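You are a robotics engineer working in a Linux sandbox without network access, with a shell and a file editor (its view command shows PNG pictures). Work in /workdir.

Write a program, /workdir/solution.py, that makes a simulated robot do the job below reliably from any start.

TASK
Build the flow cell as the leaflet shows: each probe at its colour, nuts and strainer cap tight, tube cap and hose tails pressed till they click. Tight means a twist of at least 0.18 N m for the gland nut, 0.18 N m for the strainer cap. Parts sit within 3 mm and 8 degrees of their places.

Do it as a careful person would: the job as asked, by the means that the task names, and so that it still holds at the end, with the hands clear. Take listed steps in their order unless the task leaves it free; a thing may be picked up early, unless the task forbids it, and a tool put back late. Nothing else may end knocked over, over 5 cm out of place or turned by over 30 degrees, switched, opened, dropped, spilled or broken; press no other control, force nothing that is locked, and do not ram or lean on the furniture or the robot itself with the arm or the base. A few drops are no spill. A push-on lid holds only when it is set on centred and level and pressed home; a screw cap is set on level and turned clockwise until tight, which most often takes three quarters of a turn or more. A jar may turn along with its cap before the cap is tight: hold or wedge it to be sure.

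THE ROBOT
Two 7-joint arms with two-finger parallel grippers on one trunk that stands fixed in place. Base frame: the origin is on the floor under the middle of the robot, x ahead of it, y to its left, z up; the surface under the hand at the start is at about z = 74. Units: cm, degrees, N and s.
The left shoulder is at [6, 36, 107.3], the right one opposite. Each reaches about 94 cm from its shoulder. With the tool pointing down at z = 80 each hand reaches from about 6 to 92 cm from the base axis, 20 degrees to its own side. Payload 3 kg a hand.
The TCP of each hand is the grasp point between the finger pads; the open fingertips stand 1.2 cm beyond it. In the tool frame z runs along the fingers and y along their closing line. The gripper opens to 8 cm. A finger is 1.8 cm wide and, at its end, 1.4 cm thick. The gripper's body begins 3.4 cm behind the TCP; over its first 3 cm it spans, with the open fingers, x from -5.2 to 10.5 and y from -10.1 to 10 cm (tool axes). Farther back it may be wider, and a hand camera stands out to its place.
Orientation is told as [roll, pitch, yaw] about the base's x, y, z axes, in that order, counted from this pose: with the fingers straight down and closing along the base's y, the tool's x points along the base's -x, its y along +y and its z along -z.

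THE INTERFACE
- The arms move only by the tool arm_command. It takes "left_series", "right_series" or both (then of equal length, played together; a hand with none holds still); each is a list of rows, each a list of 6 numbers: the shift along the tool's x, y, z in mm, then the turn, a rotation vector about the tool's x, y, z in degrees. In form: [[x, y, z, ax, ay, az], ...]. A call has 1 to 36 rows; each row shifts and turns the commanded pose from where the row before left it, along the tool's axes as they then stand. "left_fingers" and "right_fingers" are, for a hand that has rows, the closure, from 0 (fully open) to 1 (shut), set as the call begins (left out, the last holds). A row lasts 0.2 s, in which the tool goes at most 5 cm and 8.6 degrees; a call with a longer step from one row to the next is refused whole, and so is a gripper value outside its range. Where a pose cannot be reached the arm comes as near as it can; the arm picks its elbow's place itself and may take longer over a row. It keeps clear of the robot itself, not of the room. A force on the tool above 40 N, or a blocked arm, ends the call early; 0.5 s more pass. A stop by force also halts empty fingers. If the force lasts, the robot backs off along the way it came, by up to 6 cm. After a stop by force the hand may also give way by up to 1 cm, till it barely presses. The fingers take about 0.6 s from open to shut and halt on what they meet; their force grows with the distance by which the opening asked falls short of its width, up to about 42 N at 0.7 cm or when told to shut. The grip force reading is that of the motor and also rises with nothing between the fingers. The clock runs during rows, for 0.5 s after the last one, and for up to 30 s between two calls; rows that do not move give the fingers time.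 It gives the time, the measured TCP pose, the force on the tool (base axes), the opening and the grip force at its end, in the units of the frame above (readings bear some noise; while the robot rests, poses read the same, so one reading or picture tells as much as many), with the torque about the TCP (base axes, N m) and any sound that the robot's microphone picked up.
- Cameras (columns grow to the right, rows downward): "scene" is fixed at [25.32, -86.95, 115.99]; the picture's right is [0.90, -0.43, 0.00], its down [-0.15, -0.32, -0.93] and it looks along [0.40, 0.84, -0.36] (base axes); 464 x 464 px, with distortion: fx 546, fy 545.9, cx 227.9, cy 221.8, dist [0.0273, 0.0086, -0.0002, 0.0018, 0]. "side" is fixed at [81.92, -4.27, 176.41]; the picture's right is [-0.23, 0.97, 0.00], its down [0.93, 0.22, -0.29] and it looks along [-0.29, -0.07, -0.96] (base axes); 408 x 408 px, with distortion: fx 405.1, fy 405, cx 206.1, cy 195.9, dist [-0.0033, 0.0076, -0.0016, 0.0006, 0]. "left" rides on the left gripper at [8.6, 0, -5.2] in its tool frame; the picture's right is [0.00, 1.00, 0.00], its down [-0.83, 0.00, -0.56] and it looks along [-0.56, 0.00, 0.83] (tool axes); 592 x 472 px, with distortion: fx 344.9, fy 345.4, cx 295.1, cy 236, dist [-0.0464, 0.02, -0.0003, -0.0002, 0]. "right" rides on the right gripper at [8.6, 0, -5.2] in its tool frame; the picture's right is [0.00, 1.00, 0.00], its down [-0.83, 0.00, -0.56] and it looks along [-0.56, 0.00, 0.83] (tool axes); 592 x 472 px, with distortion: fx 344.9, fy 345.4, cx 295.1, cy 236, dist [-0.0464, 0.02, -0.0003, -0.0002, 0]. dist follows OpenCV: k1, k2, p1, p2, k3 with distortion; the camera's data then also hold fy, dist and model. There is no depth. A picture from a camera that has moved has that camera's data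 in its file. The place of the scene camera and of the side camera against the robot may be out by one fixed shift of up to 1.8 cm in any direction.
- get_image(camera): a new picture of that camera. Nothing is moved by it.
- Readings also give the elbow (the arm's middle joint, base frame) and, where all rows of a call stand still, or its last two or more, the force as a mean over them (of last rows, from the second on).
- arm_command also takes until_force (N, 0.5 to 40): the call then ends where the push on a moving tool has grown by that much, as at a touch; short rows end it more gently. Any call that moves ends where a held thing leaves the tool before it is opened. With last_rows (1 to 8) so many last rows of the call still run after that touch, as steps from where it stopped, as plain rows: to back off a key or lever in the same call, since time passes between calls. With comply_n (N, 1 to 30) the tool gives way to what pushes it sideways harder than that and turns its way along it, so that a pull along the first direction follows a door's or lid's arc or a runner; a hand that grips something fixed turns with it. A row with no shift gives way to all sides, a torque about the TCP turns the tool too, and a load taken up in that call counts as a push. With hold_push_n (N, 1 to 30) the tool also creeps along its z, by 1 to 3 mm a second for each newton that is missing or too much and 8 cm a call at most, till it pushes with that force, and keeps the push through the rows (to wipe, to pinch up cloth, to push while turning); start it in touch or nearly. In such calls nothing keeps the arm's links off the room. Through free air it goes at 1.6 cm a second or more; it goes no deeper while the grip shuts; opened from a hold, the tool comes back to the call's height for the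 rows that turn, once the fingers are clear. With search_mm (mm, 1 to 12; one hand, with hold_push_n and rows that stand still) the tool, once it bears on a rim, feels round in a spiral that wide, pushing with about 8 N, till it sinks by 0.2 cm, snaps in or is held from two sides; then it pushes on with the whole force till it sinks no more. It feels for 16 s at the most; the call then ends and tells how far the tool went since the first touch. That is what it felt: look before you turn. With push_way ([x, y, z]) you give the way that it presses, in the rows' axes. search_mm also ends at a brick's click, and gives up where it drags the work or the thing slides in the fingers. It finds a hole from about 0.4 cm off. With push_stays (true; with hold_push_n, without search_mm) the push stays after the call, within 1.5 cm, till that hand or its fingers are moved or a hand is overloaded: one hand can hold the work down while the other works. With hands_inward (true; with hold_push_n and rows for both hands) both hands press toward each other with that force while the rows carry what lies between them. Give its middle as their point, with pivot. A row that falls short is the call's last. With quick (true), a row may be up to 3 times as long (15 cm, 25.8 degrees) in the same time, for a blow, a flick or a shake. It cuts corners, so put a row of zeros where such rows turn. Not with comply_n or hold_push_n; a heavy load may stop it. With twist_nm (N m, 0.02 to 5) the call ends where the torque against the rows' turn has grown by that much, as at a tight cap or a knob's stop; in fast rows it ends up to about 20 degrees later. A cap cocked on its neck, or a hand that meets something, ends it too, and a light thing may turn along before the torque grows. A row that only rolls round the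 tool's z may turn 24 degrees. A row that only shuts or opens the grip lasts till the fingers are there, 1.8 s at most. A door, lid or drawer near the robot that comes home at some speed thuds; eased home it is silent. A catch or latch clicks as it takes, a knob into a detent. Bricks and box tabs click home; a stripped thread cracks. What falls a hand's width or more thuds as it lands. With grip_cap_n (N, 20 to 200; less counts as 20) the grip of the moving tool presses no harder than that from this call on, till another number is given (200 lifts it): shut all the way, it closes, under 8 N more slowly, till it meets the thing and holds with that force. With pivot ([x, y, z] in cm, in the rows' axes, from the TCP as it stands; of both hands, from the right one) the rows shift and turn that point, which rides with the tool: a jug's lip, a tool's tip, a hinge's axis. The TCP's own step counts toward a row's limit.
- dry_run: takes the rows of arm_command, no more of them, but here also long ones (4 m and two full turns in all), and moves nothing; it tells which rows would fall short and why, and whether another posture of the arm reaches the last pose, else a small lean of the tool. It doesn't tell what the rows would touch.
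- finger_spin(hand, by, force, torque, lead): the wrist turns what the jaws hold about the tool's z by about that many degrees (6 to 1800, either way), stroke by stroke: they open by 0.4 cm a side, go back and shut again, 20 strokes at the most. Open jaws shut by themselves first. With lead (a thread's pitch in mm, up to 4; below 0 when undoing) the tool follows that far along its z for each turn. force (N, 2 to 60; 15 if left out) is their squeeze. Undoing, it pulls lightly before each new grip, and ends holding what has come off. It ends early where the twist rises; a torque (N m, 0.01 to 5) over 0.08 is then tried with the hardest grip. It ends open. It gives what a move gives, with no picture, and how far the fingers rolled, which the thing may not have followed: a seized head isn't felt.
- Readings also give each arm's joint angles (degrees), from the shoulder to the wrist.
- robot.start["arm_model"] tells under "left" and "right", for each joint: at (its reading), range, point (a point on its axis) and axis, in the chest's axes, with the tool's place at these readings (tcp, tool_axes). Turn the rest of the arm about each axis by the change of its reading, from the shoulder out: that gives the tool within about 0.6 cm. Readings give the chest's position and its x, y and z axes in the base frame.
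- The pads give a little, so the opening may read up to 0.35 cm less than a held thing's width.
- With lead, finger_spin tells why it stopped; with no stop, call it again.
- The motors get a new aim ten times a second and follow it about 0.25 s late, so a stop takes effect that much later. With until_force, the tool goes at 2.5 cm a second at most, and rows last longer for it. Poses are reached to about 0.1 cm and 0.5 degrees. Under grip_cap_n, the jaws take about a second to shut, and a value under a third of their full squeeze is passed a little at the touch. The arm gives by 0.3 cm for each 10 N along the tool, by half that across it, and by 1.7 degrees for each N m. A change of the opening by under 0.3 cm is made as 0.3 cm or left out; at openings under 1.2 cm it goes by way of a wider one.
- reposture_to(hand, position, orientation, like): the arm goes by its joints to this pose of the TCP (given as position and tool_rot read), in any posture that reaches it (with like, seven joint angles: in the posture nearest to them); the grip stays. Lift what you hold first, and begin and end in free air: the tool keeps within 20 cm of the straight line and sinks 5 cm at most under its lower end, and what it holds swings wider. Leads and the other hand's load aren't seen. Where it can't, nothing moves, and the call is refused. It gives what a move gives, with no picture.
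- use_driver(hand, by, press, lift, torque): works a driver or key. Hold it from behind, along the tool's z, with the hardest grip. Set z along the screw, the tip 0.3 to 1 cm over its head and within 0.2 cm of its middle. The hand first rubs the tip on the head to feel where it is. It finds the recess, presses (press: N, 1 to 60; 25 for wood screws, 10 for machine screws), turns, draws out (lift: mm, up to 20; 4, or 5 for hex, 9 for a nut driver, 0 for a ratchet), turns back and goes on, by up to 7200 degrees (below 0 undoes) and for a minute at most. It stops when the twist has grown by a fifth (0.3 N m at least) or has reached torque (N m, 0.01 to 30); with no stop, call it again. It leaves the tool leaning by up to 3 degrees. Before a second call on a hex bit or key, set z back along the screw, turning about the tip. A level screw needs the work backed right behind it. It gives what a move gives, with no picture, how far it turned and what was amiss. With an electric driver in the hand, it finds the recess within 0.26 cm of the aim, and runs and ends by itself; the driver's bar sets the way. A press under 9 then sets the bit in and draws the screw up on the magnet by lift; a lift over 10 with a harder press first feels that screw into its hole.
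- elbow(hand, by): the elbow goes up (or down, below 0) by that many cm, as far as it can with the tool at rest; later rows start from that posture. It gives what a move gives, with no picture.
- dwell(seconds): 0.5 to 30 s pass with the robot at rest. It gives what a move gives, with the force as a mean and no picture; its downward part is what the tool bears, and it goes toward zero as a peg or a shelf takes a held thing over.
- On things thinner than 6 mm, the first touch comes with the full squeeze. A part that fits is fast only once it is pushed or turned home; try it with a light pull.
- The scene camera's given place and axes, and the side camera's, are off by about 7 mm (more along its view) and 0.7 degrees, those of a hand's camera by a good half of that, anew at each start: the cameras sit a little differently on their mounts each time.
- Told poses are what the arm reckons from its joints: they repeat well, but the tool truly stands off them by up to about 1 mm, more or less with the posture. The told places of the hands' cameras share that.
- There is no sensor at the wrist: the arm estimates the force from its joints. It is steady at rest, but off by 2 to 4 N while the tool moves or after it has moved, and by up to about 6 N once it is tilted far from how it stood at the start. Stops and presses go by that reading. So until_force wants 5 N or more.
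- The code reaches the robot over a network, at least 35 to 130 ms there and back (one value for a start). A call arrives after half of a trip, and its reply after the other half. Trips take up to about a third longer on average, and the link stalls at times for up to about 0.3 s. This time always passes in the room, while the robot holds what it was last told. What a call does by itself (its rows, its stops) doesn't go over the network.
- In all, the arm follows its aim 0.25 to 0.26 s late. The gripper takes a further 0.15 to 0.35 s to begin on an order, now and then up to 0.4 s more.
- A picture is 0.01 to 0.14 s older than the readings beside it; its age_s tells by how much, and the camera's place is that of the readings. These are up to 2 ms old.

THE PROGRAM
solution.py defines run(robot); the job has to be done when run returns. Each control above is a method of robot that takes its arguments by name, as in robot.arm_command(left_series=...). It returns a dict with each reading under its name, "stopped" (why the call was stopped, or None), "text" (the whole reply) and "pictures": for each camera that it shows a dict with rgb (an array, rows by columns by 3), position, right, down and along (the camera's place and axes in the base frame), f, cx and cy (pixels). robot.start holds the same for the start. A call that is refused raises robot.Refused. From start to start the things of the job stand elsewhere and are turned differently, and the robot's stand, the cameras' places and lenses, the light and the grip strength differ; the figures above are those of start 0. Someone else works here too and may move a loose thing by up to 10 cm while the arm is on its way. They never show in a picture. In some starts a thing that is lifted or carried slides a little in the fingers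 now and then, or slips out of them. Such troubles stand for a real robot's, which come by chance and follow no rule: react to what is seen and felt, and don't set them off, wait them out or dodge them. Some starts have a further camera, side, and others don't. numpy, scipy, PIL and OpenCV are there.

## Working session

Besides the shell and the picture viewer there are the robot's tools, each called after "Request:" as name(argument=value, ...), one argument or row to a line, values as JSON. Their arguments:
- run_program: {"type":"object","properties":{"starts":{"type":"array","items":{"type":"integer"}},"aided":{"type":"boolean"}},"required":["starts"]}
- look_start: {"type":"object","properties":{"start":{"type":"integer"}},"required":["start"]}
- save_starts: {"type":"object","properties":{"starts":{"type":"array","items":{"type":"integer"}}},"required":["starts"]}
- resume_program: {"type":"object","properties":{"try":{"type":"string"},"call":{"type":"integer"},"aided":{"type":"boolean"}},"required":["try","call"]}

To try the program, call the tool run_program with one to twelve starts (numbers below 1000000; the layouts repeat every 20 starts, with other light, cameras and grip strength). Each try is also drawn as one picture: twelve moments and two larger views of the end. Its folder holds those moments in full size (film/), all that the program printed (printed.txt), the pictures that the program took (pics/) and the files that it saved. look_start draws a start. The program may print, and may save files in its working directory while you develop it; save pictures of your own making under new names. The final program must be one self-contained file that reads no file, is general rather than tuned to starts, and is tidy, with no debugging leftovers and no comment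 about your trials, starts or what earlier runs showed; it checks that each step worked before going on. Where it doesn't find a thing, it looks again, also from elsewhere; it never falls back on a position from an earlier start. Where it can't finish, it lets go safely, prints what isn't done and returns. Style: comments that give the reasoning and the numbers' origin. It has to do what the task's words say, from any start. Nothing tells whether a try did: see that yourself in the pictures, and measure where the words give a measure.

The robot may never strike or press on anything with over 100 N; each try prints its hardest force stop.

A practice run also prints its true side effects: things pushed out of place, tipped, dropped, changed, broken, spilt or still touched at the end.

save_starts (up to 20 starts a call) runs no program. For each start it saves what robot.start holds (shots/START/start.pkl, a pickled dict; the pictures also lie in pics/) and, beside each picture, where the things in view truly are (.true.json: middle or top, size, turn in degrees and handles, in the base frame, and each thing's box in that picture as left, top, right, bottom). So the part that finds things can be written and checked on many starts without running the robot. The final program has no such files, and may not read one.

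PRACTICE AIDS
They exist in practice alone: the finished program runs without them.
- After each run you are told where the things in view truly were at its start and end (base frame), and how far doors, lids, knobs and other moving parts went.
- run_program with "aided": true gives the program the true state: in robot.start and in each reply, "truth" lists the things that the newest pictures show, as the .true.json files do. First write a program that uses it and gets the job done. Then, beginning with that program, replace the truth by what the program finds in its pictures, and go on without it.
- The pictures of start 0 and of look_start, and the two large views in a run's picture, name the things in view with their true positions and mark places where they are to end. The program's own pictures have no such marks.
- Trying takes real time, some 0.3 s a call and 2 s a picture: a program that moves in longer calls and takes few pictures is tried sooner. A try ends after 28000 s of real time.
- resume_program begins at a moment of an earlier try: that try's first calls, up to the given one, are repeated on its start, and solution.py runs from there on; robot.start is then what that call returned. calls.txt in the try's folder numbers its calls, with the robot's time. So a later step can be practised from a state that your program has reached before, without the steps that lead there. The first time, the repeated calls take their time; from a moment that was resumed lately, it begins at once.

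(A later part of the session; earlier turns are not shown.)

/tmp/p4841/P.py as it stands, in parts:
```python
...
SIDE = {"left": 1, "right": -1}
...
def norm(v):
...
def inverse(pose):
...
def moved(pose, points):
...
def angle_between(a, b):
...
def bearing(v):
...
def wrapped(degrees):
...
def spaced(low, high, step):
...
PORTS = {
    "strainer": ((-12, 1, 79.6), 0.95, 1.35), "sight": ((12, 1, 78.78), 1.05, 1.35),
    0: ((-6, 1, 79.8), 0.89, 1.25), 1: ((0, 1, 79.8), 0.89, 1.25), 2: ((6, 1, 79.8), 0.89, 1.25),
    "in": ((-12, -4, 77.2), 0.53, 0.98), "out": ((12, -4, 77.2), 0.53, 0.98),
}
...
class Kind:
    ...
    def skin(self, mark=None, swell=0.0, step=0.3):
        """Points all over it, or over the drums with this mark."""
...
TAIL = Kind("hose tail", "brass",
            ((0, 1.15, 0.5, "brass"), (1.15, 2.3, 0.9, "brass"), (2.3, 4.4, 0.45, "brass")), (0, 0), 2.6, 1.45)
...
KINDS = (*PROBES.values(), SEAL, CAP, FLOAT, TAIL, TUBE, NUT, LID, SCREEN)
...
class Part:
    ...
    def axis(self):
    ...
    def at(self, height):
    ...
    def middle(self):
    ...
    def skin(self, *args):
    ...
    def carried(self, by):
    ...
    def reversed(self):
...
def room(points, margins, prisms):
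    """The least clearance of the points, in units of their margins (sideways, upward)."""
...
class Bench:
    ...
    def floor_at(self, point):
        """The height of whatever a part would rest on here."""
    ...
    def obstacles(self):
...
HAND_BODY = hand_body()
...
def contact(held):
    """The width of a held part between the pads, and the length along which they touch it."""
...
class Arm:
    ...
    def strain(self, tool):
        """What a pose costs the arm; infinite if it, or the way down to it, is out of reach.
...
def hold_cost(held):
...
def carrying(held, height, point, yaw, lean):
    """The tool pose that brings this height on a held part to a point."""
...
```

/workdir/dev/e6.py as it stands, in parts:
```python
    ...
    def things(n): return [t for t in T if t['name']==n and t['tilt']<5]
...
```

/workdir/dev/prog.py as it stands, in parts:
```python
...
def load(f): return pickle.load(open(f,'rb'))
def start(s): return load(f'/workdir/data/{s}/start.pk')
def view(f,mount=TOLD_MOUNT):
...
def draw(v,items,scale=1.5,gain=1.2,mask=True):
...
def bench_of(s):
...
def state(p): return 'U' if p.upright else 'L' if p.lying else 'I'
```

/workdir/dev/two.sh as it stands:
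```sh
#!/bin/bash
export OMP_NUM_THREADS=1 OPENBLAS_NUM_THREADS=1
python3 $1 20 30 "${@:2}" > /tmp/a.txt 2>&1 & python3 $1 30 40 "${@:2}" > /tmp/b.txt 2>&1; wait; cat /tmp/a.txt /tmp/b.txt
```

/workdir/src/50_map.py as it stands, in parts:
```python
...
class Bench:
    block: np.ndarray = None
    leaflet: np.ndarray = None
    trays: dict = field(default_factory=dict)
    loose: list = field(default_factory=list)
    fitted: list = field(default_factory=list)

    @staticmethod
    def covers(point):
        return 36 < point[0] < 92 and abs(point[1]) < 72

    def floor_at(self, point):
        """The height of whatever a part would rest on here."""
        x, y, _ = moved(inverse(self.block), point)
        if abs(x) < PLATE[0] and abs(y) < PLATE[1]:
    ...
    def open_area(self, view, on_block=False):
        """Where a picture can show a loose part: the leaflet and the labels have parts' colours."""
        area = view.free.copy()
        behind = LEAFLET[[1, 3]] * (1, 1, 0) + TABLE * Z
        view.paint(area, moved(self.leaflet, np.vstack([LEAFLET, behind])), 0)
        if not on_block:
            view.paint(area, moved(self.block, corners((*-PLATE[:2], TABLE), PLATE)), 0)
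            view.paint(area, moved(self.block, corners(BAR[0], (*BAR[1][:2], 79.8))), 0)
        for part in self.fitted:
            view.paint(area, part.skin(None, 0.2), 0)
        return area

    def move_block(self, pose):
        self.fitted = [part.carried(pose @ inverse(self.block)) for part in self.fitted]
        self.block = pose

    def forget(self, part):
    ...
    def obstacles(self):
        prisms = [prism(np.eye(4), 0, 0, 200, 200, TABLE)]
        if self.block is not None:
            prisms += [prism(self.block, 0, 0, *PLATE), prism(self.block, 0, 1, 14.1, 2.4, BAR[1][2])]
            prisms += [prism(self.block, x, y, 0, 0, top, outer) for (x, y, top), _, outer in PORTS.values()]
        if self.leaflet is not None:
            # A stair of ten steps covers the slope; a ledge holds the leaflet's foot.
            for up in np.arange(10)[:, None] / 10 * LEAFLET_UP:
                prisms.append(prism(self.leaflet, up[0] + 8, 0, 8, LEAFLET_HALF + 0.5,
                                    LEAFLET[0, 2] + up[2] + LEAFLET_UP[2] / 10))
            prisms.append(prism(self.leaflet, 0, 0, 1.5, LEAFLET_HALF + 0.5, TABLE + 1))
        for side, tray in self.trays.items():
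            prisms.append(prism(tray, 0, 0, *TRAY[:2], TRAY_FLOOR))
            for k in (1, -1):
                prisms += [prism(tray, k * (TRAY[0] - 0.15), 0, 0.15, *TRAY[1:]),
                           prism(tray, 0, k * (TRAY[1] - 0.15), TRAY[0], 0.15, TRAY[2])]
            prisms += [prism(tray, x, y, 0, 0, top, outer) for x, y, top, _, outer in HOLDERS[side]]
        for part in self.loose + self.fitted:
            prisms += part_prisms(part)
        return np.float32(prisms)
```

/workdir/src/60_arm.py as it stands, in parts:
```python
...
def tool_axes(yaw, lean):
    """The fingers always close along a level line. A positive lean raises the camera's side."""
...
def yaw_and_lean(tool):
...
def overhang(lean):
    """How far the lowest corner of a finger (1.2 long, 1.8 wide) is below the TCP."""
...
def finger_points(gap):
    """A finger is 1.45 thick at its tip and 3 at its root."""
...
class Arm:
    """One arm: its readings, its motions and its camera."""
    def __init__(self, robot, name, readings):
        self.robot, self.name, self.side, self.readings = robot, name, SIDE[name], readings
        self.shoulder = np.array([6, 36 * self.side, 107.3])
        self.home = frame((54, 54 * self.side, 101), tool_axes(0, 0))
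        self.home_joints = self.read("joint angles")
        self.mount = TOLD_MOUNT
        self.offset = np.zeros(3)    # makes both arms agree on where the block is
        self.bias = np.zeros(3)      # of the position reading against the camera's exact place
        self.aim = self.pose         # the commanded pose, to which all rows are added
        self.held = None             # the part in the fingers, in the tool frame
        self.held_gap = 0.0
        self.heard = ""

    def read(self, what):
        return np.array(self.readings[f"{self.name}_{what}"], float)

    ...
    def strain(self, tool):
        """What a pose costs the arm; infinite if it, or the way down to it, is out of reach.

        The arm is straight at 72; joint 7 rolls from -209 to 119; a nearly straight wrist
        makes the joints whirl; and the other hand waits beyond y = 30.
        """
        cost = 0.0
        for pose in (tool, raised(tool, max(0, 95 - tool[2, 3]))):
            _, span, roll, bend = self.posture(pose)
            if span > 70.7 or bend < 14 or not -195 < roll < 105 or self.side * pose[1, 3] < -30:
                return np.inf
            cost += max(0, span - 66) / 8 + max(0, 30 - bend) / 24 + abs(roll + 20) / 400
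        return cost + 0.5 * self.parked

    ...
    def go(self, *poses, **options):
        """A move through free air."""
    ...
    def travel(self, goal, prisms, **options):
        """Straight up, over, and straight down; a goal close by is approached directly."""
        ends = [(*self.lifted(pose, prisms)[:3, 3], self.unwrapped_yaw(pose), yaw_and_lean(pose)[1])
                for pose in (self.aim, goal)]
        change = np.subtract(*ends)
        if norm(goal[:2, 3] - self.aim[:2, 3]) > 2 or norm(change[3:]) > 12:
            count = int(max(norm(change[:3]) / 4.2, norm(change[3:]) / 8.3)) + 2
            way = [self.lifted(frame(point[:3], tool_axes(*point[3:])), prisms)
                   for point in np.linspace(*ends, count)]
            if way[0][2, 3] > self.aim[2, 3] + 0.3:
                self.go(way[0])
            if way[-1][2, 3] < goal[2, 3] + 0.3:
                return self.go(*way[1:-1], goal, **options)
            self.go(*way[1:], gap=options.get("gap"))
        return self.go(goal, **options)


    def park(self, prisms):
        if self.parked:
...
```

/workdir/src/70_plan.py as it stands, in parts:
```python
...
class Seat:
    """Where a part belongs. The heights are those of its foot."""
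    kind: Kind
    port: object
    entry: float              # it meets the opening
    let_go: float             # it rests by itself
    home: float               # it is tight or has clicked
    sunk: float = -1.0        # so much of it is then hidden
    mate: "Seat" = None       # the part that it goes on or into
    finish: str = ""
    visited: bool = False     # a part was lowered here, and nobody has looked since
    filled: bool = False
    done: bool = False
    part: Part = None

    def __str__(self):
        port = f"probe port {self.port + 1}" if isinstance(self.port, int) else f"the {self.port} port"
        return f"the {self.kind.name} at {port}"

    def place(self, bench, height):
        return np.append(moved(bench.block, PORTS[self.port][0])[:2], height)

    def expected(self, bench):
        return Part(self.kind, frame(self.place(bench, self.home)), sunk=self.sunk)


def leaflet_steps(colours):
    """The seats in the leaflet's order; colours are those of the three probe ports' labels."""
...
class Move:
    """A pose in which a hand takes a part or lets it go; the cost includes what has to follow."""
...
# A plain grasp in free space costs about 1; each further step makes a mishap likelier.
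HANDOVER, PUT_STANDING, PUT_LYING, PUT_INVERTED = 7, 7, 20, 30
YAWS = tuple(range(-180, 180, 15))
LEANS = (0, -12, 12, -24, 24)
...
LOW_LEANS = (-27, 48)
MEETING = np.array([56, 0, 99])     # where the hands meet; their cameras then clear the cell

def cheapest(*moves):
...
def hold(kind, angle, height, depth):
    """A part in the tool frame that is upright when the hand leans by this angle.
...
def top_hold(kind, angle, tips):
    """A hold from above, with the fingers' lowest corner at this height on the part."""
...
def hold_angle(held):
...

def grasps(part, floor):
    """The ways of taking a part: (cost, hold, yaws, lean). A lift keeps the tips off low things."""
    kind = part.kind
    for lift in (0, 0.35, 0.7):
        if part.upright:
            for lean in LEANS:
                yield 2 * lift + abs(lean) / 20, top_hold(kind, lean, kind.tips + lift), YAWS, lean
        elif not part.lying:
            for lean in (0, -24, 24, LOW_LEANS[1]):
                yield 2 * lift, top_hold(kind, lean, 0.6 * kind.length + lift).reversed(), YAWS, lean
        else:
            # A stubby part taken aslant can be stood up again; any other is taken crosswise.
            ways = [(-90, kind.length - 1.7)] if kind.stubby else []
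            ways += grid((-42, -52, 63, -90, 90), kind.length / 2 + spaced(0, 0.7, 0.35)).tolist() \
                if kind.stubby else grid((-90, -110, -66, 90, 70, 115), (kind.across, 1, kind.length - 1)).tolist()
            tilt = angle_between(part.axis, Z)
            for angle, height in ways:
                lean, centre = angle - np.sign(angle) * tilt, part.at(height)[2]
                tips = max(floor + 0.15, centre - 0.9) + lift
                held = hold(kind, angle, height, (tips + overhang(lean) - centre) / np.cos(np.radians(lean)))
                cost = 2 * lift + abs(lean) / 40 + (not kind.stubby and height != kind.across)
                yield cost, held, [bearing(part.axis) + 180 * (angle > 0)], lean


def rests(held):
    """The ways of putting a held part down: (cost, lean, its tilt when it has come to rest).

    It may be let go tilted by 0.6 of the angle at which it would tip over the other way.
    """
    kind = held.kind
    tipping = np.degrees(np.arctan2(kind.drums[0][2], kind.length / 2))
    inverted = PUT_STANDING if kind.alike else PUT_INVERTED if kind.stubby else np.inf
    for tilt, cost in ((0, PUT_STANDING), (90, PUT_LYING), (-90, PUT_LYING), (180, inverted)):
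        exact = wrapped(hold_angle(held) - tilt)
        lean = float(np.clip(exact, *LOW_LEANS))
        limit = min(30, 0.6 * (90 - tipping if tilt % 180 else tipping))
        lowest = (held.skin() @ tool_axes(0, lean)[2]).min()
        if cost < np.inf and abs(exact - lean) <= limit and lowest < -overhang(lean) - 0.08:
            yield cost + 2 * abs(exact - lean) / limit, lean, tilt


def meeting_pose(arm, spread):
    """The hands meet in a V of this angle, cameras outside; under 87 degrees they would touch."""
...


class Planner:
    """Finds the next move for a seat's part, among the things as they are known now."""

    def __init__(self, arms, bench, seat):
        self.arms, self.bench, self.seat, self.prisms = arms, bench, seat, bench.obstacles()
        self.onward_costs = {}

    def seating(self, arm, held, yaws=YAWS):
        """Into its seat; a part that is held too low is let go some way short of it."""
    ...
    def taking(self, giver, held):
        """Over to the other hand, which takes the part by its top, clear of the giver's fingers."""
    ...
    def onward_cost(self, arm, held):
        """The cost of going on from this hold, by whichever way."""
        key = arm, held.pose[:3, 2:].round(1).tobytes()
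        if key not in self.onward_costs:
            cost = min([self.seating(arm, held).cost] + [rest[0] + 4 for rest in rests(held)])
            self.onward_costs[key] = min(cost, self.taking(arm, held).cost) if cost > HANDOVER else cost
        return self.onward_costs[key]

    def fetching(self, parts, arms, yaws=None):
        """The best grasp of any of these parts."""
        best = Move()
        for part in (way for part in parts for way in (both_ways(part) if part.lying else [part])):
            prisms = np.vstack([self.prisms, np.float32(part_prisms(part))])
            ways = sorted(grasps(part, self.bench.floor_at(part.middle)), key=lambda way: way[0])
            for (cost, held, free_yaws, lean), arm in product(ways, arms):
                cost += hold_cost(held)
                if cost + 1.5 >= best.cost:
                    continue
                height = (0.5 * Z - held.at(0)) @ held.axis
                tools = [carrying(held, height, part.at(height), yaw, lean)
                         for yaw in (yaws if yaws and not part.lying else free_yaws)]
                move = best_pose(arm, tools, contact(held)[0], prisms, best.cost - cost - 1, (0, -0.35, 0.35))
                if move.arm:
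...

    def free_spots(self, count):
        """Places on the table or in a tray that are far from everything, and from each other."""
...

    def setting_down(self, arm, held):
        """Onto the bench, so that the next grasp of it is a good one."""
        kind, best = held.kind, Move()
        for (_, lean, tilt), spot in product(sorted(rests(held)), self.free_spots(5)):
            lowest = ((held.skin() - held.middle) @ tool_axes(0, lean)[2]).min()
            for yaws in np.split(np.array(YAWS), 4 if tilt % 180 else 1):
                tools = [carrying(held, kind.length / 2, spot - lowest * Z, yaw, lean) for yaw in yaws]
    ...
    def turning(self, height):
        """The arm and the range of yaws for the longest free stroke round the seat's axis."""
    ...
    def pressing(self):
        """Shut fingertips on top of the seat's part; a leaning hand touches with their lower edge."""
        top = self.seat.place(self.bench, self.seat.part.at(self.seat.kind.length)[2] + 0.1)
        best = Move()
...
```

```bash
cd /workdir && cat dev/e6.py | head -150; ls runs; ls runs/008_start41 | head; tail -40 runs/008_start41/printed.txt
```

```text
def survey(b,A,T,blk,close=True):
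    L,R=A['left'],A['right']; V=rot_of([0,0,0]); park={'left':[52,50,100],'right':[52,-50,100]}
    for h,s in(('left',1),('right',-1)):
        a=A[h]
        if h=='left': R.go(park['right'],V)
        for k,(t,d,pi,ya) in enumerate([([64,s*40,75],36,12,0),([66,s*30,75],32,15,-s*75),([64,s*20,75],36,12,0),([70,s*2,75],38,0,-s*15)]):
            a.go(*aim(t,d,pi,ya),still=1); b.pic(h,f'{h}_s{k}')
        c=blk['centre']
        for k,(pi,ya,d) in enumerate([(10,0,26),(10,-s*90,24),(5,-s*45,20),(10,s*35,22)]):
            a.go(*aim([c[0],c[1],78],d,pi,ya),still=1,gap=[8,4,2,0.][k]); b.pic(h,f'{h}_c{k}')
        if close:
          for i,t in enumerate(T):
            c=t['centre']
            if t is blk or (t['name'] in('probe seal','gland nut') or 'probe' in t['name'])!=(h=='left'): continue
            top=c[2]+t['size'][2]/2
            ya=[0,-s*40,s*30,-s*80][i%4]
            a.go([a.p[0],a.p[1],max(a.p[2],89)]) if a.p[2]<88 else None
            a.go([c[0],c[1],max(top+5,87.5)],rot_of([0,0,ya]),still=1,gap=8); b.pic(h,f'{h}_p{i}')
        a.go([a.p[0],a.p[1],98],V); a.go(park[h],V)
def spin(b,a,p,name,strip):
    s=1 if a.h=='left' else -1; h=a.h
    def turn(deg,step=24,**kw):
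        n=int(np.ceil(abs(deg)/step)); o=a.call([[0,0,kw.get('lead',0)*deg/360/n,0,0,deg/n]]*n+[[0]*6]*kw.get('still',0),**{k:v for k,v in kw.items() if k not in('lead','still')}); return o
    key=f"{h} joints allow a turn about the tool's z of"
    tot=0; z=p[2]
    for k in range(8):
        a.call([[0]*6],gap=4.3); a.sync(); back=b.last[key][1]+25 if key in b.last else -60
        Rn=a.R; yaw=rpy_of(Rn)[2]; a.go([p[0],p[1],z],rot_of([0,0,yaw]))
        turn(back); a.call([[0]*6],gap=0,grip_cap_n=200); a.rep(' grip',p); j0=b.last[h+'_joint angles'][6]
        o=turn(270,24,twist_nm=0.5,lead=1.5); j1=b.last[h+'_joint angles'][6]; tot+=abs(j1-j0); a.rep(f' turn {tot:.0f}',p); z=max(82.15,z-.11)
        if o['stopped']: break
    a.call([[0]*6]*5); a.rep(' held',p); a.call([[0]*6]*5,gap=4.3); a.rep(' freed',p); turn(-150); a.call([[0]*6],gap=0); a.rep(' regrip',p)
    for k in range(30 if strip else 12):
        o=turn(5,5,still=3); print(b.last[h+'_ft_torque'][2],b.last.get('heard') or '',o['stopped'] or '',end=' ')
        if not strip and abs(b.last[h+'_ft_torque'][2])>0.6: break
    a.call([[0]*6],gap=4.3); a.rep(' open',p); a.sync()
def run(robot):
    start=int(os.getcwd().split('start')[-1])
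    b=Bot(robot); T=robot.start['truth']; blk=[t for t in T if t['name']=='flow cell block'][0]
    L,R=Arm(b,'left'),Arm(b,'right'); A=dict(left=L,right=R); V=rot_of([0,0,0]); park={'left':[52,50,100],'right':[52,-50,100]}
    pickle.dump({k:v for k,v in robot.start.items()},open('start.pk','wb'))
    if start<40: return survey(b,A,T,blk)
    def things(n): return [t for t in T if t['name']==n and t['tilt']<5]
    def best_yaw(t):
        c=np.array(t['centre'][:2]); best=None
        for y in range(-80,81,20):
            e=np.array([-np.sin(np.radians(y)),np.cos(np.radians(y))]); f=np.array([e[1],-e[0]])
            cl=min(min(np.linalg.norm(c+k*e*(t['size'][0]/2+1.3)-np.array(o['centre'][:2])) for k in(-1,1))-o['size'][0]/2 for o in T if o is not t and o is not blk)
            for o in T:
                if o is not t and o['size'][2]>8:
                    d=np.array(o['centre'][:2])-c
                    if abs(d@e)<11.5: cl=min(cl,abs(d@f)-2.5)
                    if abs(d@e)<3 and abs(d@f)<12: cl=min(cl,0)
            sc=min(cl,2.2)-abs(y)/300
            if best is None or sc>best[0]: best=(sc,y)
        return best[1]
    def pick(a,t,s,w,name,cap=200):
        c=t['centre']; p=np.array([c[0],c[1],t['foot_top_z'][0]+s]); Rr=rot_of([0,0,best_yaw(t)])
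        a.go([p[0],p[1],92],Rr,gap=w+1.4); a.resync(); a.go(p+[0,0,3]); a.go(p,step=1.5,still=1)
        a.go(p,gap=0,grip_cap_n=cap); a.rep('grip '+name,p); a.go([p[0],p[1],92],step=2.5); T.remove(t)
    def insert(a,q,s,name,deep,Rr=V,force=8):
        p=q+[0,0,s]; a.go([p[0],p[1],max(92,p[2]+2)],Rr); a.go(p+[0,0,1.5],step=3,still=1); b.pic(a.h,name+'_hover')
        a.go(p+[0,0,0.3],step=.6); a.go(p-[0,0,deep],step=max(.15,(deep+.3)/35),until_force=force); a.rep('  down',p)
        if a.at[2]>p[2]-min(deep-.1,0.3):
            b.pic(a.h,name+'_touch'); a.call([[0]*6]*3,hold_push_n=10,search_mm=3); a.sync(); a.rep('  search',p)
        return p
    def release(a,w,name):
        a.go(a.p,gap=w+1.0); a.go([a.p[0],a.p[1],max(a.p[2]+5,88)],step=2.5); a.resync(); b.pic(a.h,name+'_done')
        print('  truth',[(t['name'],t['centre'],t['tilt']) for t in b.last.get('truth',[]) if np.linalg.norm(np.array(t['centre'][:2])-a.p[:2])<2.5 and t['name']!='flow cell block'])
    if start in(41,43):
        R.go(park['right'],V); calibrate(b,L,blk); q=L.port(6,1,79.8) if start==41 else L.port(-6,1,79.8)
        pick(L,things('probe seal')[0],1.9,1.7,'seal',20); insert(L,q,1.9,'seal',0.6); release(L,1.7,'seal')
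        pick(L,things('conductivity probe')[0],7.0,1.5,'probe'); insert(L,q+[0,0,.9],7,'probe',4.6); release(L,1.5,'probe')
        pick(L,things('gland nut')[0],3.0,3.2,'nut'); p=insert(L,q+[0,0,5.3],3.0,'nut',6.2)
        spin(b,L,np.r_[p[:2],82.4],'nut',start==41); L.go(L.p+[0,0,6]); b.pic('left','nut_done')
    if start in(42,44):
        L.go(park['left'],V); calibrate(b,R,blk)
        pick(R,things('strainer screen')[0],5.4,1.8,'screen',20); insert(R,R.port(-12,1,79.6),5.4,'screen',4.2); release(R,1.8,'screen')
        pick(R,things('strainer cap')[0],3.3,3.4,'cap'); p=insert(R,R.port(-12,1,81.2),3.3,'cap',2.8)
        spin(b,R,np.r_[p[:2],82.25],'cap',start==42); R.go(R.p+[0,0,6]); b.pic('right','cap_done')
    if start in(46,55):
        L.go(park['left'],V); calibrate(b,R,blk)
        pick(R,things('hose tail')[0],4.0,1.0,'tail'); p=insert(R,R.port(12 if start==46 else -12,-4,77.2),4.0,'tail',1.3)
        for k in range(14):
            o=R.go(R.p-[0,0,.12],still=1); R.rep('  push',p)
            if o['stopped'] or o.get('heard'): break
        R.go(R.p+[0,0,.3],still=1); R.rep('  back',p);R.go(R.p+[0,0,.3],still=1); R.rep('  back',p); release(R,1,'tail'); R.go([R.p[0],R.p[1],98],V); R.go(park['right'],V)
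        # handover clearance
        c=np.array([52,0,98.]); u=np.array([0,1,1])/2**.5
        Rr=rot_of([0,0,90]); Rr=Rot.from_euler('x',45,degrees=True).as_matrix()@Rr
        Rl=Rot.from_euler('x',-45,degrees=True).as_matrix()@rot_of([0,0,-90])
        print('axes',Rr.T,Rl.T)
        R.go(c+[0,-12,0],Rr,gap=1.8); R.go(c,still=1); R.rep('ho right',c); print(b.last['right_joint angles'])
        L.go(c+u*14,Rl,gap=3,still=1)
        for d in(14,8,5,3.5,2.8,2.2):
            L.go(c+u*d,step=1,still=1); L.rep(f'ho left {d}',c+u*d); print(R.at-c,b.last['right_ft_force'],b.last['left_joint angles']); b.pic('left',f'ho{d}'); 
        b.pic('right','ho_r'); b.pic('scene','ho_s'); L.go(c+u*14)
        Rr=Rot.from_euler('x',90,degrees=True).as_matrix()@rot_of([0,0,90]); Rl=Rot.from_euler('x',-90,degrees=True).as_matrix()@rot_of([0,0,-90])
        L.go(c+[0,14,0],Rl); R.go(c,Rr,still=1); R.rep('ff right',c); print(b.last['right_joint angles'])
        for d in(8,5,3):
            L.go(c+[0,d,0],step=1,still=1); L.rep(f'ff left {d}',c+[0,d,0]); print(R.at-c,b.last['left_joint angles'])
        b.pic('scene','ff_s')
    if start in(47,48,49,50):
        rng=np.random.default_rng(start)
        for a,s,names in((L,1,[('acidity probe',7,1.5),('gland nut',2.3,3.2),('oxygen probe',7,1.5),('gland nut',2.3,3.2),('probe seal',1.9,1.7)]),(R,-1,[('sight tube',8,2),('strainer screen',4.8,1.8),('strainer cap',2.6,3.4),('tube cap',1.55,2.7),('meter float',2,1.1)])):
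            if s==1: R.go(park['right'],V)
            spots=[]
            for i,(n,sz,w) in enumerate(names):
                if not things(n): continue
                pick(a,things(n)[0],sz,w,n,20); 
                q=np.array([rng.uniform(52,66),s*(rng.uniform(30,50) if start<49 else rng.uniform(18,36)),84+sz*.6])
                a.go([q[0],q[1],92],V); a.go(q,rot_of([0,rng.choice([-25,-60,-45]),0])); a.go(q,gap=8,still=3); print('   drop',n,b.last.get('heard')); a.go([q[0],q[1],92],V)
            for k,(t,d,pi,ya) in enumerate([([60,s*45,75],36,12,0),([62,s*33,75],32,15,-s*75),([60,s*22,75],36,12,0)]):
                a.go(*aim(t,d,pi,ya),still=1); b.pic(a.h,f'{a.h}_s{k}')
                if k==1: seen=b.r.get_image(camera='scene').get('truth',[])+pickle.load(open(f'{a.h}_s{k}.pkl','rb'))['truth']
            done=[]
            for i,t in enumerate(seen):
                c=t['centre']
                if t['tilt']>5 and c[1]*s>0 and c[2]>70 and c not in done and t['name']!='hose tail':
                    done.append(c); a.go([c[0],c[1],88],rot_of([0,0,rng.uniform(-50,50)]),still=1); b.pic(a.h,f'{a.h}_p{i}')
            a.go([a.p[0],a.p[1],98],V); a.go(park[a.h],V)
002_start0
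003_start2
004_start1
004_start3
004_start5
004_start7
005_start4
006_start11
006_start17
006_start2
007_start41
007_start42
007_start43
007_start44
007_start46
007_start47
007_start48
007_start49
007_start50
007_start55
008_start20
008_start21
008_start22
008_start23
008_start24
008_start25
008_start26
008_start27
008_start28
008_start29
008_start41
008_start44
009_start30
009_start31
009_start32
009_start33
009_start34
009_start35
009_start36
009_start37
009_start38
009_start39
010_start56
010_start57
010_start58
010_start59
010_start60
010_start61
calls.txt
film
film.png
left_c0.pkl
left_c1.pkl
left_c2.pkl
left_c3.pkl
left_cal.pk
nut_done.pkl
nut_hover.pkl
calib left [65.93  3.2   1.38  0.21 -0.14  0.79  0.01 -0.01  0.  ]
grip seal      t22 [-0.15 -0.06 -0.05] [-0.2, 0.0, 0.0] F [-0.3, 1.1, -0.5] T [-0.32, 0.03, 0.02] gap 1.67 18.6  
  down         t33 [-0.11  0.01 -0.09] [-0.2, 0.0, 0.0] F [0.6, 0.4, 0.8] T [-0.11, 0.2, 0.2] gap 1.65 18.1 stopped in row 6 (left hand): the force on the tool changed by as much 
  search       t36 [-0.36  0.03 -0.64] [0.0, 0.0, 0.5] F [1.0, 0.3, 0.9] T [-0.2, 0.15, 0.17] gap 1.65 18.6 stopped in row 3 (left hand): it sank and bears again, or is held from 
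  truth [('probe seal', [66.1, 9.3, 79.9], 0)]
   resync [ 0.02 -0.13 -0.09]
grip probe     t46 [ 0.03  0.05 -0.04] [0.0, 0.0, -40.0] F [1.5, 0.7, 0.8] T [-0.22, 0.2, -0.05] gap 1.5 37.6  
  down         t59 [-0.05  0.07 -4.24] [-0.1, -0.1, 0.0] F [-0.6, -0.2, 1.5] T [-0.03, -0.04, 0.03] gap 1.5 37.7 stopped in row 33 (left hand): the force on the tool changed by as muc 
  truth [('probe seal', [66.1, 9.3, 79.9], 0), ('conductivity probe', [66.1, 9.3, 80.9], 0)]
   resync [-0.03  0.14  0.02]
grip nut       t67 [ 0.04 -0.02  0.03] [-0.1, -0.2, 0.0] F [0.4, 0.8, 1.1] T [-0.15, 0.1, 0.07] gap 3.08 38.0  
  down         t81 [-0.04 -0.02 -5.76] [0.1, 0.0, 0.1] F [0.9, 1.1, 0.7] T [-0.21, -0.03, 0.07] gap 3.08 38.0 stopped in row 33 (left hand): the force on the tool changed by as muc 
 grip          t86 [-0.04 -0.06  0.04] [0.1, -0.4, 95.2] F [-2.6, -2.1, 0.0] T [-0.1, 0.19, -0.08] gap 3.09 38.2  
 turn 242      t89 [ 0.01  0.   -0.05] [-0.2, 0.2, -174.8] F [-0.4, -0.6, 4.0] T [-0.11, 0.17, -0.13] gap 3.09 37.7  
 grip          t96 [-0.04 -0.07 -0.1 ] [0.1, 0.2, 99.9] F [0.1, 0.2, 0.6] T [-0.12, -0.08, -0.15] gap 3.11 38.0  
 turn 482      t101 [-0.    0.03 -0.21] [0.0, 0.1, -170.1] F [2.1, 3.7, -0.2] T [-0.12, 0.13, 0.0] gap 3.11 38.0  
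 grip          t108 [-0.03 -0.05 -0.2 ] [0.3, 0.0, 95.1] F [-3.0, 0.8, 0.1] T [-0.17, 0.04, 0.02] gap 3.09 38.6  
 turn 723      t111 [-0.03  0.   -0.33] [0.0, 0.0, -174.9] F [-1.5, 0.9, 0.7] T [-0.51, -0.26, -0.17] gap 3.09 38.7  
 grip          t117 [-0.04 -0.04 -0.3 ] [0.4, -0.3, 100.1] F [-3.9, -0.7, 0.3] T [0.09, -0.09, -0.06] gap 3.11 37.5  
 turn 964      t121 [-0.05  0.   -0.39] [-0.2, -0.4, -170.2] F [-2.1, -1.1, 0.1] T [-0.06, -0.05, 0.06] gap 3.09 38.2  
 grip          t127 [-0.05  0.03 -0.27] [-0.2, 0.1, 94.9] F [-0.2, 1.5, -0.3] T [-0.43, 0.06, -0.03] gap 3.08 38.0  
 turn 991      t128 [-0.07 -0.01 -0.27] [-0.2, -0.1, 63.5] F [0.6, 0.2, -0.6] T [-0.31, 0.39, 0.09] gap 3.04 38.3 stopped in row 3 (left hand): the torque grew by the amount asked; the 
 held          t130 [-0.07 -0.01 -0.28] [-0.2, 0.0, 63.5] F [0.4, -1.0, -0.6] T [-0.39, 0.0, 0.02] gap 3.03 38.2  
 freed         t132 [-0.03  0.05 -0.26] [-0.2, 0.0, 63.5] F [0.2, 0.8, 0.1] T [-0.41, 0.12, -0.07] gap 4.33 0.1  
 regrip        t136 [-0.06  0.02 -0.28] [-0.1, 0.5, 133.0] F [-0.8, 0.2, 0.8] T [0.16, -0.14, -0.22] gap 3.08 37.9  
-0.05   0.38   0.2   0.4   0.12   0.26   0.06   -0.13   0.3   0.25   0.24   0.12   0.14   0.06   0.25   0.39   0.57   0.41   0.25   0.01   0.07   0.11   0.14   0.28   0.09   0.01   -0.04   0.03   0.34   0.04    open          t178 [-0.04  0.01 -0.3 ] [0.0, -0.5, -17.1] F [-0.5, 0.4, 0.2] T [-0.24, -0.07, -0.29] gap 4.28 0.1  
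```

```bash
cd /workdir && python3 - <<'EOF'
import re
def sub(f,a,b,n=1):
    s=open(f).read(); assert s.count(a)>=1,(f,a); open(f,'w').write(s.replace(a,b) if n==0 else s.replace(a,b,n))
m='src/50_map.py'
sub(m,"    fitted: list = field(default_factory=list)\n","    fitted: dict = field(default_factory=dict)     # the part in each seat\n")
sub(m,"for part in self.fitted:\n            view.paint","for part in self.fitted.values():\n            view.paint")
sub(m,"self.fitted = [part.carried(pose @ inverse(self.block)) for part in self.fitted]","self.fitted = {seat: part.carried(pose @ inverse(self.block)) for seat, part in self.fitted.items()}")
sub(m,"for part in self.loose + self.fitted:","for part in (*self.loose, *self.fitted.values()):")
a='src/60_arm.py'
sub(a,"""        self.heard = ""

    def read""","""        self.heard = ""
        self.mishaps = []            # poses in which something went wrong

    def read""")
sub(a,"""        makes the joints whirl; and the other hand waits beyond y = 30.
        \"\"\"
        cost = 0.0
""","""        makes the joints whirl; and the other hand waits beyond y = 30. A pose like one
        that has failed costs more, so that the next attempt is made another way.
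        \"\"\"
        cost = 1.5 * sum(norm((tool - pose)[:2, 3]) < 3 and norm((tool - pose)[:3, :3]) < 0.8
                         for pose in self.mishaps)
""")
sub(a,"        return self.go(goal, **options)\n\n\n    def park","        return self.go(goal, **options)\n\n    def park")
p='src/70_plan.py'
sub(p,"""    finish: str = ""
    visited: bool = False     # a part was lowered here, and nobody has looked since
    filled: bool = False
    done: bool = False
    part: Part = None
""","""    finish: str = ""          # "turn" or "click"
    visited: bool = False     # a part was lowered here, and nobody has looked since
    felt: bool = False        # a part was felt to go in
    done: bool = False
""")
sub(p,"""        return np.append(moved(bench.block, PORTS[self.port][0])[:2], height)
""","""        \"\"\"The point at this height on the line along which the part goes in.\"\"\"
        if mate := bench.fitted.get(self.mate):
            return mate.at((height - mate.at(0)[2]) / mate.axis[2])
        return np.append(moved(bench.block, PORTS[self.port][0])[:2], height)
""")
sub(p,"HANDOVER, PUT_STANDING, PUT_LYING, PUT_INVERTED = 7, 7, 20, 30","HANDOVER, PUT_STANDING, PUT_LYING, PUT_INVERTED, PUT_ANYHOW = 7, 7, 20, 30, 45")
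s=open(p).read()
i,j=s.index("def grasps("),s.index("def meeting_pose")
s=s[:i]+'''def grasps(part, floor):
    """The ways of taking a part: (cost, hold, yaws, lean). A lift keeps the tips off low things."""
    kind = part.kind
    for lift in (0, 0.35, 0.7):
        if not part.lying:
            for lean in (*LEANS, 36, LOW_LEANS[1]):
                held = (top_hold(kind, lean, kind.tips + lift) if part.upright
                        else top_hold(kind, lean, 0.6 * kind.length + lift).reversed())
                yield 2 * lift + abs(lean) / 20, held, YAWS, lean
            continue
        # A stubby part is best taken aslant, so that it can be stood up; any other crosswise.
        heights = (kind.length / 2 + spaced(0, 0.7, 0.35) if kind.stubby
                   else (kind.across, 1, kind.length - 1))
        for angle, height in product((*range(-138, -41, 12), 63, *range(78, 139, 12)), heights):
            lean = angle - np.sign(angle) * angle_between(part.axis, Z)
            if LOW_LEANS[0] - 4 < lean < LOW_LEANS[1] + 4:
                centre = part.at(height)[2]
                tips = max(floor + 0.15, centre - 0.9) + lift
                held = hold(kind, angle, height, (tips + overhang(lean) - centre) / np.cos(np.radians(lean)))
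                cost = 2 * lift + abs(lean) / 40 + (not kind.stubby and height != kind.across)
                # Pads that meet it askew turn it square as they close.
                for askew in (0, -12, 12, -24, 24):
                    yield cost + abs(askew) / 4, held, [bearing(part.axis) + 180 * (angle > 0) + askew], lean


def rests(held):
    """The ways of putting a held part down: (cost, lean, its tilt when it has come to rest).

    It may be let go tilted by 0.6 of the angle at which it would tip over the other way.
    """
    kind, ways = held.kind, []
    tipping = np.degrees(np.arctan2(kind.drums[0][2], kind.length / 2))
    inverted = PUT_STANDING if kind.alike else PUT_INVERTED if kind.stubby else np.inf
    for tilt, cost in ((0, PUT_STANDING), (90, PUT_LYING), (-90, PUT_LYING), (180, inverted)):
        exact = wrapped(hold_angle(held) - tilt)
        lean = float(np.clip(exact, *LOW_LEANS))
        limit = min(30, 0.6 * (90 - tipping if tilt % 180 else tipping))
        lowest = (held.skin() @ tool_axes(0, lean)[2]).min()
        if cost < np.inf and abs(exact - lean) <= limit and lowest < 0.5 - overhang(lean):
            ways.append((cost + 2 * abs(exact - lean) / limit, lean, tilt))
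    return sorted(ways) or [(PUT_ANYHOW, 0, np.copysign(90, hold_angle(held)))]


'''+s[j:]
open(p,'w').write(s)
sub(p,'''    """Finds the next move for a seat's part, among the things as they are known now."""

    def __init__(self, arms, bench, seat):
''','''    """Finds the next move for a seat's part; with no seat, for a part that is only in the way."""

    def __init__(self, arms, bench, seat=None):
''')
sub(p,'''        key = arm, held.pose[:3, 2:].round(1).tobytes()
        if key not in self.onward_costs:
            cost = min([self.seating(arm, held).cost] + [rest[0] + 4 for rest in rests(held)])
            self.onward_costs[key] = min(cost, self.taking(arm, held).cost) if cost > HANDOVER else cost
        return self.onward_costs[key]
''','''        key = arm, held.pose[:3, 2:].round(1).tobytes()
        if key not in self.onward_costs:
            self.onward_costs[key] = self.onward(arm, held).cost
        return self.onward_costs[key]

    def onward(self, arm, held):
        """The seating or the handover that comes next, or a move with no arm to put the part down."""
        best = Move(rests(held)[0][0] + 4)
        if self.seat:
            best = cheapest(best, self.seating(arm, held))
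        if self.seat and best.cost > HANDOVER:
            best = cheapest(best, self.taking(arm, held))
        return best
''')
sub(p,'''                if cost + 1.5 >= best.cost:
                    continue
''','''                bound = best.cost - cost - (HANDOVER if part.lying else 1)
                if not bound > 0.5:
                    continue
''')
sub(p,"prisms, best.cost - cost - 1, (0, -0.35, 0.35))","prisms, bound, (0, -0.35, 0.35))")
sub(p,'''        for (_, lean, tilt), spot in product(sorted(rests(held)), self.free_spots(5)):
            lowest = ((held.skin() - held.middle) @ tool_axes(0, lean)[2]).min()
''','''        for (_, lean, tilt), spot in product(rests(held), self.free_spots(5)):
            lowest = ((np.vstack([held.skin(), finger_points(2.0) + 0.1 * Z]) - held.middle)
                      @ tool_axes(0, lean)[2]).min()
''')
sub(p,"self.seat.part.at(self.seat.kind.length)[2] + 0.1)","self.bench.fitted[self.seat].at(self.seat.kind.length)[2] + 0.1)")
sub(p,'''    def free_spots(self, count):''','''    def blockers(self, parts):
        """The loose parts round these, which cannot be taken; first those whose going would help."""
        def distance(other):
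            return min(norm((other.middle - part.middle)[:2]) for part in parts)

        def cost_without(other):
            bench = replace(self.bench, loose=[part for part in self.bench.loose if part is not other])
            cost = Planner(self.arms, bench, self.seat).fetching(parts, self.arms).cost
            return min(cost, 2 * PUT_ANYHOW) + distance(other) - other.middle[2]

        return sorted((other for other in self.bench.loose if other not in parts and distance(other) < HAND_SPAN),
                      key=cost_without)

    def shut_in(self, seats):
        """The loose parts for later seats that could hardly be taken once this seat is filled."""
        fitted = {**self.bench.fitted, self.seat: self.seat.expected(self.bench)}
        for part in self.bench.loose:
            if part.kind is not self.seat.kind and norm((part.middle - fitted[self.seat].middle)[:2]) < HAND_SPAN:
                seat = next(seat for seat in seats if seat.kind is part.kind and not seat.done)
                later = Planner(self.arms, replace(self.bench, loose=[part], fitted=fitted), seat)
                if later.fetching([part], self.arms).cost > PUT_LYING + 4:
                    yield part

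    def free_spots(self, count):''')
sub(p,"MEETING = ","HAND_SPAN = 15     # things farther than this from a part are clear of the hand that takes it\nMEETING = ")
EOF
cat > dev/t18.py <<'EOF'
"""planner walk-through on the 20 layouts, no robot"""
from prog import *
PP={**load('dev/parts20.pkl'),**load('dev/parts30.pkl')}; K={k.name:k for k in KINDS}
def desc(m): y,l=yaw_and_lean(m.tool); return f'{m.arm.name[0]}{y:.0f}/{l:.0f}'
for s in range(int(sys.argv[1]),int(sys.argv[2])):
    B=bench_of(s); B.loose=[Part(K[n],p) for n,p in PP[s]]; R=dict(start(s)); arms=[Arm(None,h,R) for h in SIDE]; t0=time.time(); out=[]; worst=0
    seats=leaflet_steps(['blue','yellow','red'])
    for seat in seats:
        line=seat.kind.name.split()[-1]+':'; arm=None; odd=False
        for it in range(8):
            t=time.time(); pl=Planner(arms,B,seat); parts=[p for p in B.loose if p.kind is seat.kind]; m=pl.fetching(parts,arms)
            for o in (pl.shut_in(seats) if m.arm else pl.blockers(parts)):
                m2=Planner(arms,B).fetching([o],arms)
                if m2.arm: m=m2; line+=f'[shift {o.kind.name}]'; odd=True; break
            worst=max(worst,time.time()-t)
            if not m.arm: line+='NOGRASP'; break
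            line+=f'{state(m.part)}({m.cost:.1f}){desc(m)}'; B.forget(m.part); pl=Planner(arms,B,seat if m.part.kind is seat.kind else None); arm,held=m.arm,m.held
            for a in arms: a.aim=m.tool if a is arm else a.home
            mv=pl.onward(arm,held)
            if mv.arm and mv.arm is not arm: line+=f'>HO{hold_angle(mv.held):.0f}'; arm,held=mv.arm,mv.held; mv=pl.onward(arm,held)
            if mv.arm: line+=f'>({mv.cost:.1f}){desc(mv)}'; break
            t=time.time(); mv=Planner(arms,B,next(q for q in seats if q.kind is held.kind and not q.done)).setting_down(arm,held); worst=max(worst,time.time()-t)
            if not mv.arm: line+='NODOWN'; break
            line+=f'>down{mv.tool[:2,3].round()}{state(mv.part)} '; B.loose.append(mv.part)
        B.fitted[seat]=seat.expected(B); seat.done=True; pl=Planner(arms,B,seat)
        if seat.finish=='turn': a,lo,hi=pl.turning(82.15); line+=f' turn {a.name[0] if a else "NONE"}{hi-lo:.0f}'
        if seat.finish=='click': m2=pl.pressing(); line+=f' press '+(f'({m2.cost:.1f}){desc(m2)}' if m2.arm else 'NONE')
        if m.cost>4.5 or odd or 'NO' in line or 'down' in line: out.append(line)
    print(s-20,f'{time.time()-t0:.0f}s/{worst:.0f}',' | '.join(out),flush=True)
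EOF
dev/two.sh dev/t18.py
```

```text
/tmp/p5006/P.py:1503: RuntimeWarning: invalid value encountered in scalar subtract
  bound = best.cost - cost - (HANDOVER if part.lying else 1)
0 13s/3 seal:U(4.8)l-0/0>(0.3)l-60/0 | tail:L(15.5)r-86/17>HO-24>(3.1)l-60/-24 press (0.3)r30/0 | tail:L(15.7)r111/-13>HO12>(2.5)l135/12 press (1.1)r120/0
1 7s/2 seal:L(14.1)l-39/-27>down[48. -1.]U U(1.1)l-60/0>(0.3)l-45/0 | tail:L(11.0)r171/-17>HO0>(1.5)l-30/0 press (0.6)r60/0 | tail:L(12.7)r42/-4>HO0>(2.3)l15/0 press (1.5)l15/0
2 3s/1 tail:L(9.9)r-173/-2>HO0>(1.3)l-105/0 press (0.3)r45/0 | tail:L(15.5)r150/-25>HO24>(2.6)l60/24 press (1.1)r105/0
3 4s/1 seal:U(6.3)l15/-24>(1.5)l-45/-24 | tail:L(9.3)r164/-1>HO0>(0.9)l-45/0 press (0.5)r75/0 | tail:L(12.9)r70/8>HO-24>(3.6)l-0/-24 press (1.9)r-150/0
4 11s/2 seal:L(19.5)l-96/-21>down[48. -1.]U U(1.1)l-60/0>(0.3)l-60/0 | seal:[shift blue probe]U(11.5)l-30/0>down[48.  0.]U U(3.8)l-105/12>(1.5)l-180/12 | tube:[shift hose tail]L(30.7)l177/48>down[49. -2.]L U(1.8)r15/0>(0.3)r30/0 | tail:L(8.8)l-75/-0>HO0>(1.1)r-0/0 press (0.3)l-45/0 | tail:L(15.5)r151/-24>HO24>(2.6)l-165/24 press (1.9)r-150/0
5 5s/2 seal:U(5.0)l15/12>(0.9)l-60/12 | tail:L(10.0)r170/-21>HO0>(0.9)l-75/0 press (0.3)r45/0 | tail:L(13.9)l-63/10>HO-24>(3.4)r120/-24 press (1.0)l-30/0
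6 3s/2 cap:U(4.8)l-45/-24>(1.6)l-60/-24 turn l290 | tail:L(10.9)r137/-9>HO12>(2.4)l-150/12 press (2.0)r-150/0
7 4s/2 tail:L(10.1)l-106/-13>HO12>(1.9)r120/12 press (1.6)r105/0
8 3s/1 tail:L(10.7)r59/-7>HO0>(0.8)l-60/0 press (0.3)r60/0 | tail:L(15.8)r99/19>HO-24>(3.0)l-0/-24 press (1.5)r150/0
9 3s/1 tail:L(11.7)r76/15>HO-12>(1.6)l-60/-12 press (0.3)r60/0 | tail:L(13.2)r116/14>HO-24>(3.1)l-165/-24 press (1.4)l-15/0
10 6s/5 tail:L(10.7)r-155/-11>HO12>(1.9)l-30/12 press (2.0)l-45/0
/tmp/p5007/P.py:1503: RuntimeWarning: invalid value encountered in scalar subtract
  bound = best.cost - cost - (HANDOVER if part.lying else 1)
11 5s/2 tube:[shift hose tail]L(29.5)r41/12>down[ 70. -11.]L U(0.7)r15/0>(0.2)r45/0 | tail:L(8.7)r45/-0>HO0>(0.9)l-45/0 press (0.3)r60/0 | tail:L(12.6)r17/13>HO-12>(3.2)l30/-12 press (2.4)r-180/0
12 3s/1 seal:U(5.6)l-165/-24>(1.5)l-45/-24 | tail:L(10.6)r39/-0>HO0>(0.9)l-45/0 press (0.4)r75/0 | tail:NOGRASP press (2.3)r15/-12
13 4s/2 screen:U(8.9)r45/0>HO0>(1.0)l-45/0 | tail:L(11.3)r85/13>HO-12>(1.5)l-45/-12 press (0.8)l-30/0 | tail:L(15.5)r37/-27>HO12>(2.0)l-135/12 press (1.9)r-150/0
14 4s/1 tail:L(9.6)l8/-12>HO0>(1.1)r120/0 press (0.2)l-45/0 | tail:L(11.9)r165/-28>HO12>(2.4)l-180/12 press (1.5)r165/0
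15 14s/8 tail:L(25.2)r101/-1>down[ 48. -11.]L L(10.4)l-90/-12>HO12>(2.2)r-75/12 press (2.6)r60/-12
16 5s/2 tail:L(14.4)r144/3>HO0>(1.0)l-90/0 press (1.1)l-75/0 | tail:NOGRASP press (1.3)r120/0
17 4s/2 tail:L(11.6)r-174/5>HO0>(0.9)l-90/0 press (0.3)r60/0 | tail:L(18.9)r-13/-14>HO0>(3.1)l-60/0 press (1.4)r-60/0
18 4s/1 tail:L(10.3)r-170/-17>HO0>(0.9)l-45/0 press (0.4)r75/0 | tail:L(13.4)r112/-19>HO-24>(3.9)l-15/-24 press (2.0)r-150/0
19 8s/2 seal:L(14.3)l-105/44>down[48.  0.]U U(1.1)l-60/0>(0.3)l-60/0 | tail:L(14.5)r127/-21>HO0>(0.9)l-45/0 press (0.8)l-45/0 | tail:L(21.2)r-160/-12>HO12>(2.5)l-150/12 press (1.8)r-165/0
```

```bash
cd /workdir && cat > dev/t19.py <<'EOF'
"""why are parts blocked"""
from prog import *
PP={**load('dev/parts20.pkl'),**load('dev/parts30.pkl')}; K={k.name:k for k in KINDS}
ims=[]
for s in (32,36,35):
    B=bench_of(s); L=[Part(K[n],p) for n,p in PP[s]]; R=dict(start(s)); arms=[Arm(None,h,R) for h in SIDE]
    seats=leaflet_steps(['blue','yellow','red'])
    for q in seats[:-2]: B.fitted[q]=q.expected(B)
    for p in [p for p in L if p.kind is TAIL]:
        B.loose=[p]; pr=B.obstacles(); m=Planner(arms,B,seats[-1]).fetching([p],arms)
        print(s,'tail',p.middle,p.axis,'in tray',moved(inverse(B.trays['right']),[p.at(0),p.at(4.4)]).round(1).tolist(),m.cost)
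        if m.cost<20: continue
        o=[]
        for cost,held,yaws,lean in grasps(p,B.floor_at(p.middle)):
            h=(0.5*Z-held.at(0))@held.axis; t=carrying(held,h,p.at(h),yaws[0],lean)
            rb=room(moved(t,HAND_BODY),(.9,.35),pr); rf=room(moved(t,finger_points(round(contact(held)[0]+.7,1))),(.3,.03),pr); st=min(a.strain(t) for a in arms)
            o.append((rb>.35,rf>.35,st<99,hold_cost(held)<99))
        print(Counter(o))
    cal=load('dev/cal.pkl'); v=view(f'data/{s}/right_s2.pkl',cal[s,'right'][0]); ims.append(draw(v,[(p.outline,p.pose) for p in L if p.kind is TAIL],1.2))
cv2.imwrite('/tmp/a.png',np.hstack(ims))
EOF
python3 dev/t19.py 2>&1 | head -90
```

```text
/tmp/p5024/P.py:1503: RuntimeWarning: invalid value encountered in scalar subtract
  bound = best.cost - cost - (HANDOVER if part.lying else 1)
32 tail [ 55.54 -38.42  75.42] [0.77 0.64 0.01] in tray [[-6.9, -4.2, 75.4], [-3.7, -1.2, 75.4]] 12.47531862874745
32 tail [ 49.64 -28.97  74.94] [0.07 1.   0.02] in tray [[-11.8, 4.1, 74.9], [-11.8, 8.5, 75.0]] inf
Counter({(True, False, np.True_, np.True_): 429, (True, False, np.True_, False): 135, (True, False, False, np.True_): 24, (False, False, np.True_, np.True_): 22, (False, False, np.True_, False): 18, (True, False, False, False): 2})
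36 tail [ 58.32 -13.76  74.9 ] [-1.   -0.07 -0.  ] in tray [[0.1, 14.0, 74.9], [-4.3, 13.6, 74.9]] inf
Counter({(True, False, np.True_, np.True_): 401, (True, False, np.True_, False): 184, (False, False, np.True_, np.True_): 24, (False, False, np.True_, False): 21})
36 tail [ 53.35 -29.26  75.34] [-0.91  0.41 -0.05] in tray [[-4.7, -2.6, 75.4], [-8.8, -0.9, 75.2]] 16.550132230589533
35 tail [ 52.78 -31.48  74.92] [ 0.18 -0.98 -0.02] in tray [[-16.0, -3.0, 75.0], [-14.2, -7.1, 74.9]] 25.20796580464448
Counter({(True, False, np.True_, np.True_): 201, (True, True, np.True_, np.True_): 174, (True, False, np.True_, False): 114, (True, True, np.True_, False): 47, (True, False, False, np.True_): 43, (True, True, False, np.True_): 15, (True, False, False, False): 13, (False, True, np.True_, np.True_): 11, (False, False, np.True_, np.True_): 6, (False, False, np.True_, False): 5, (False, True, np.True_, False): 1})
35 tail [ 63.79 -21.64  76.8 ] [-0.01 -0.    1.  ] in tray [[-6.6, 7.0, 74.6], [-6.6, 7.0, 79.0]] 2.8142424395718746
```

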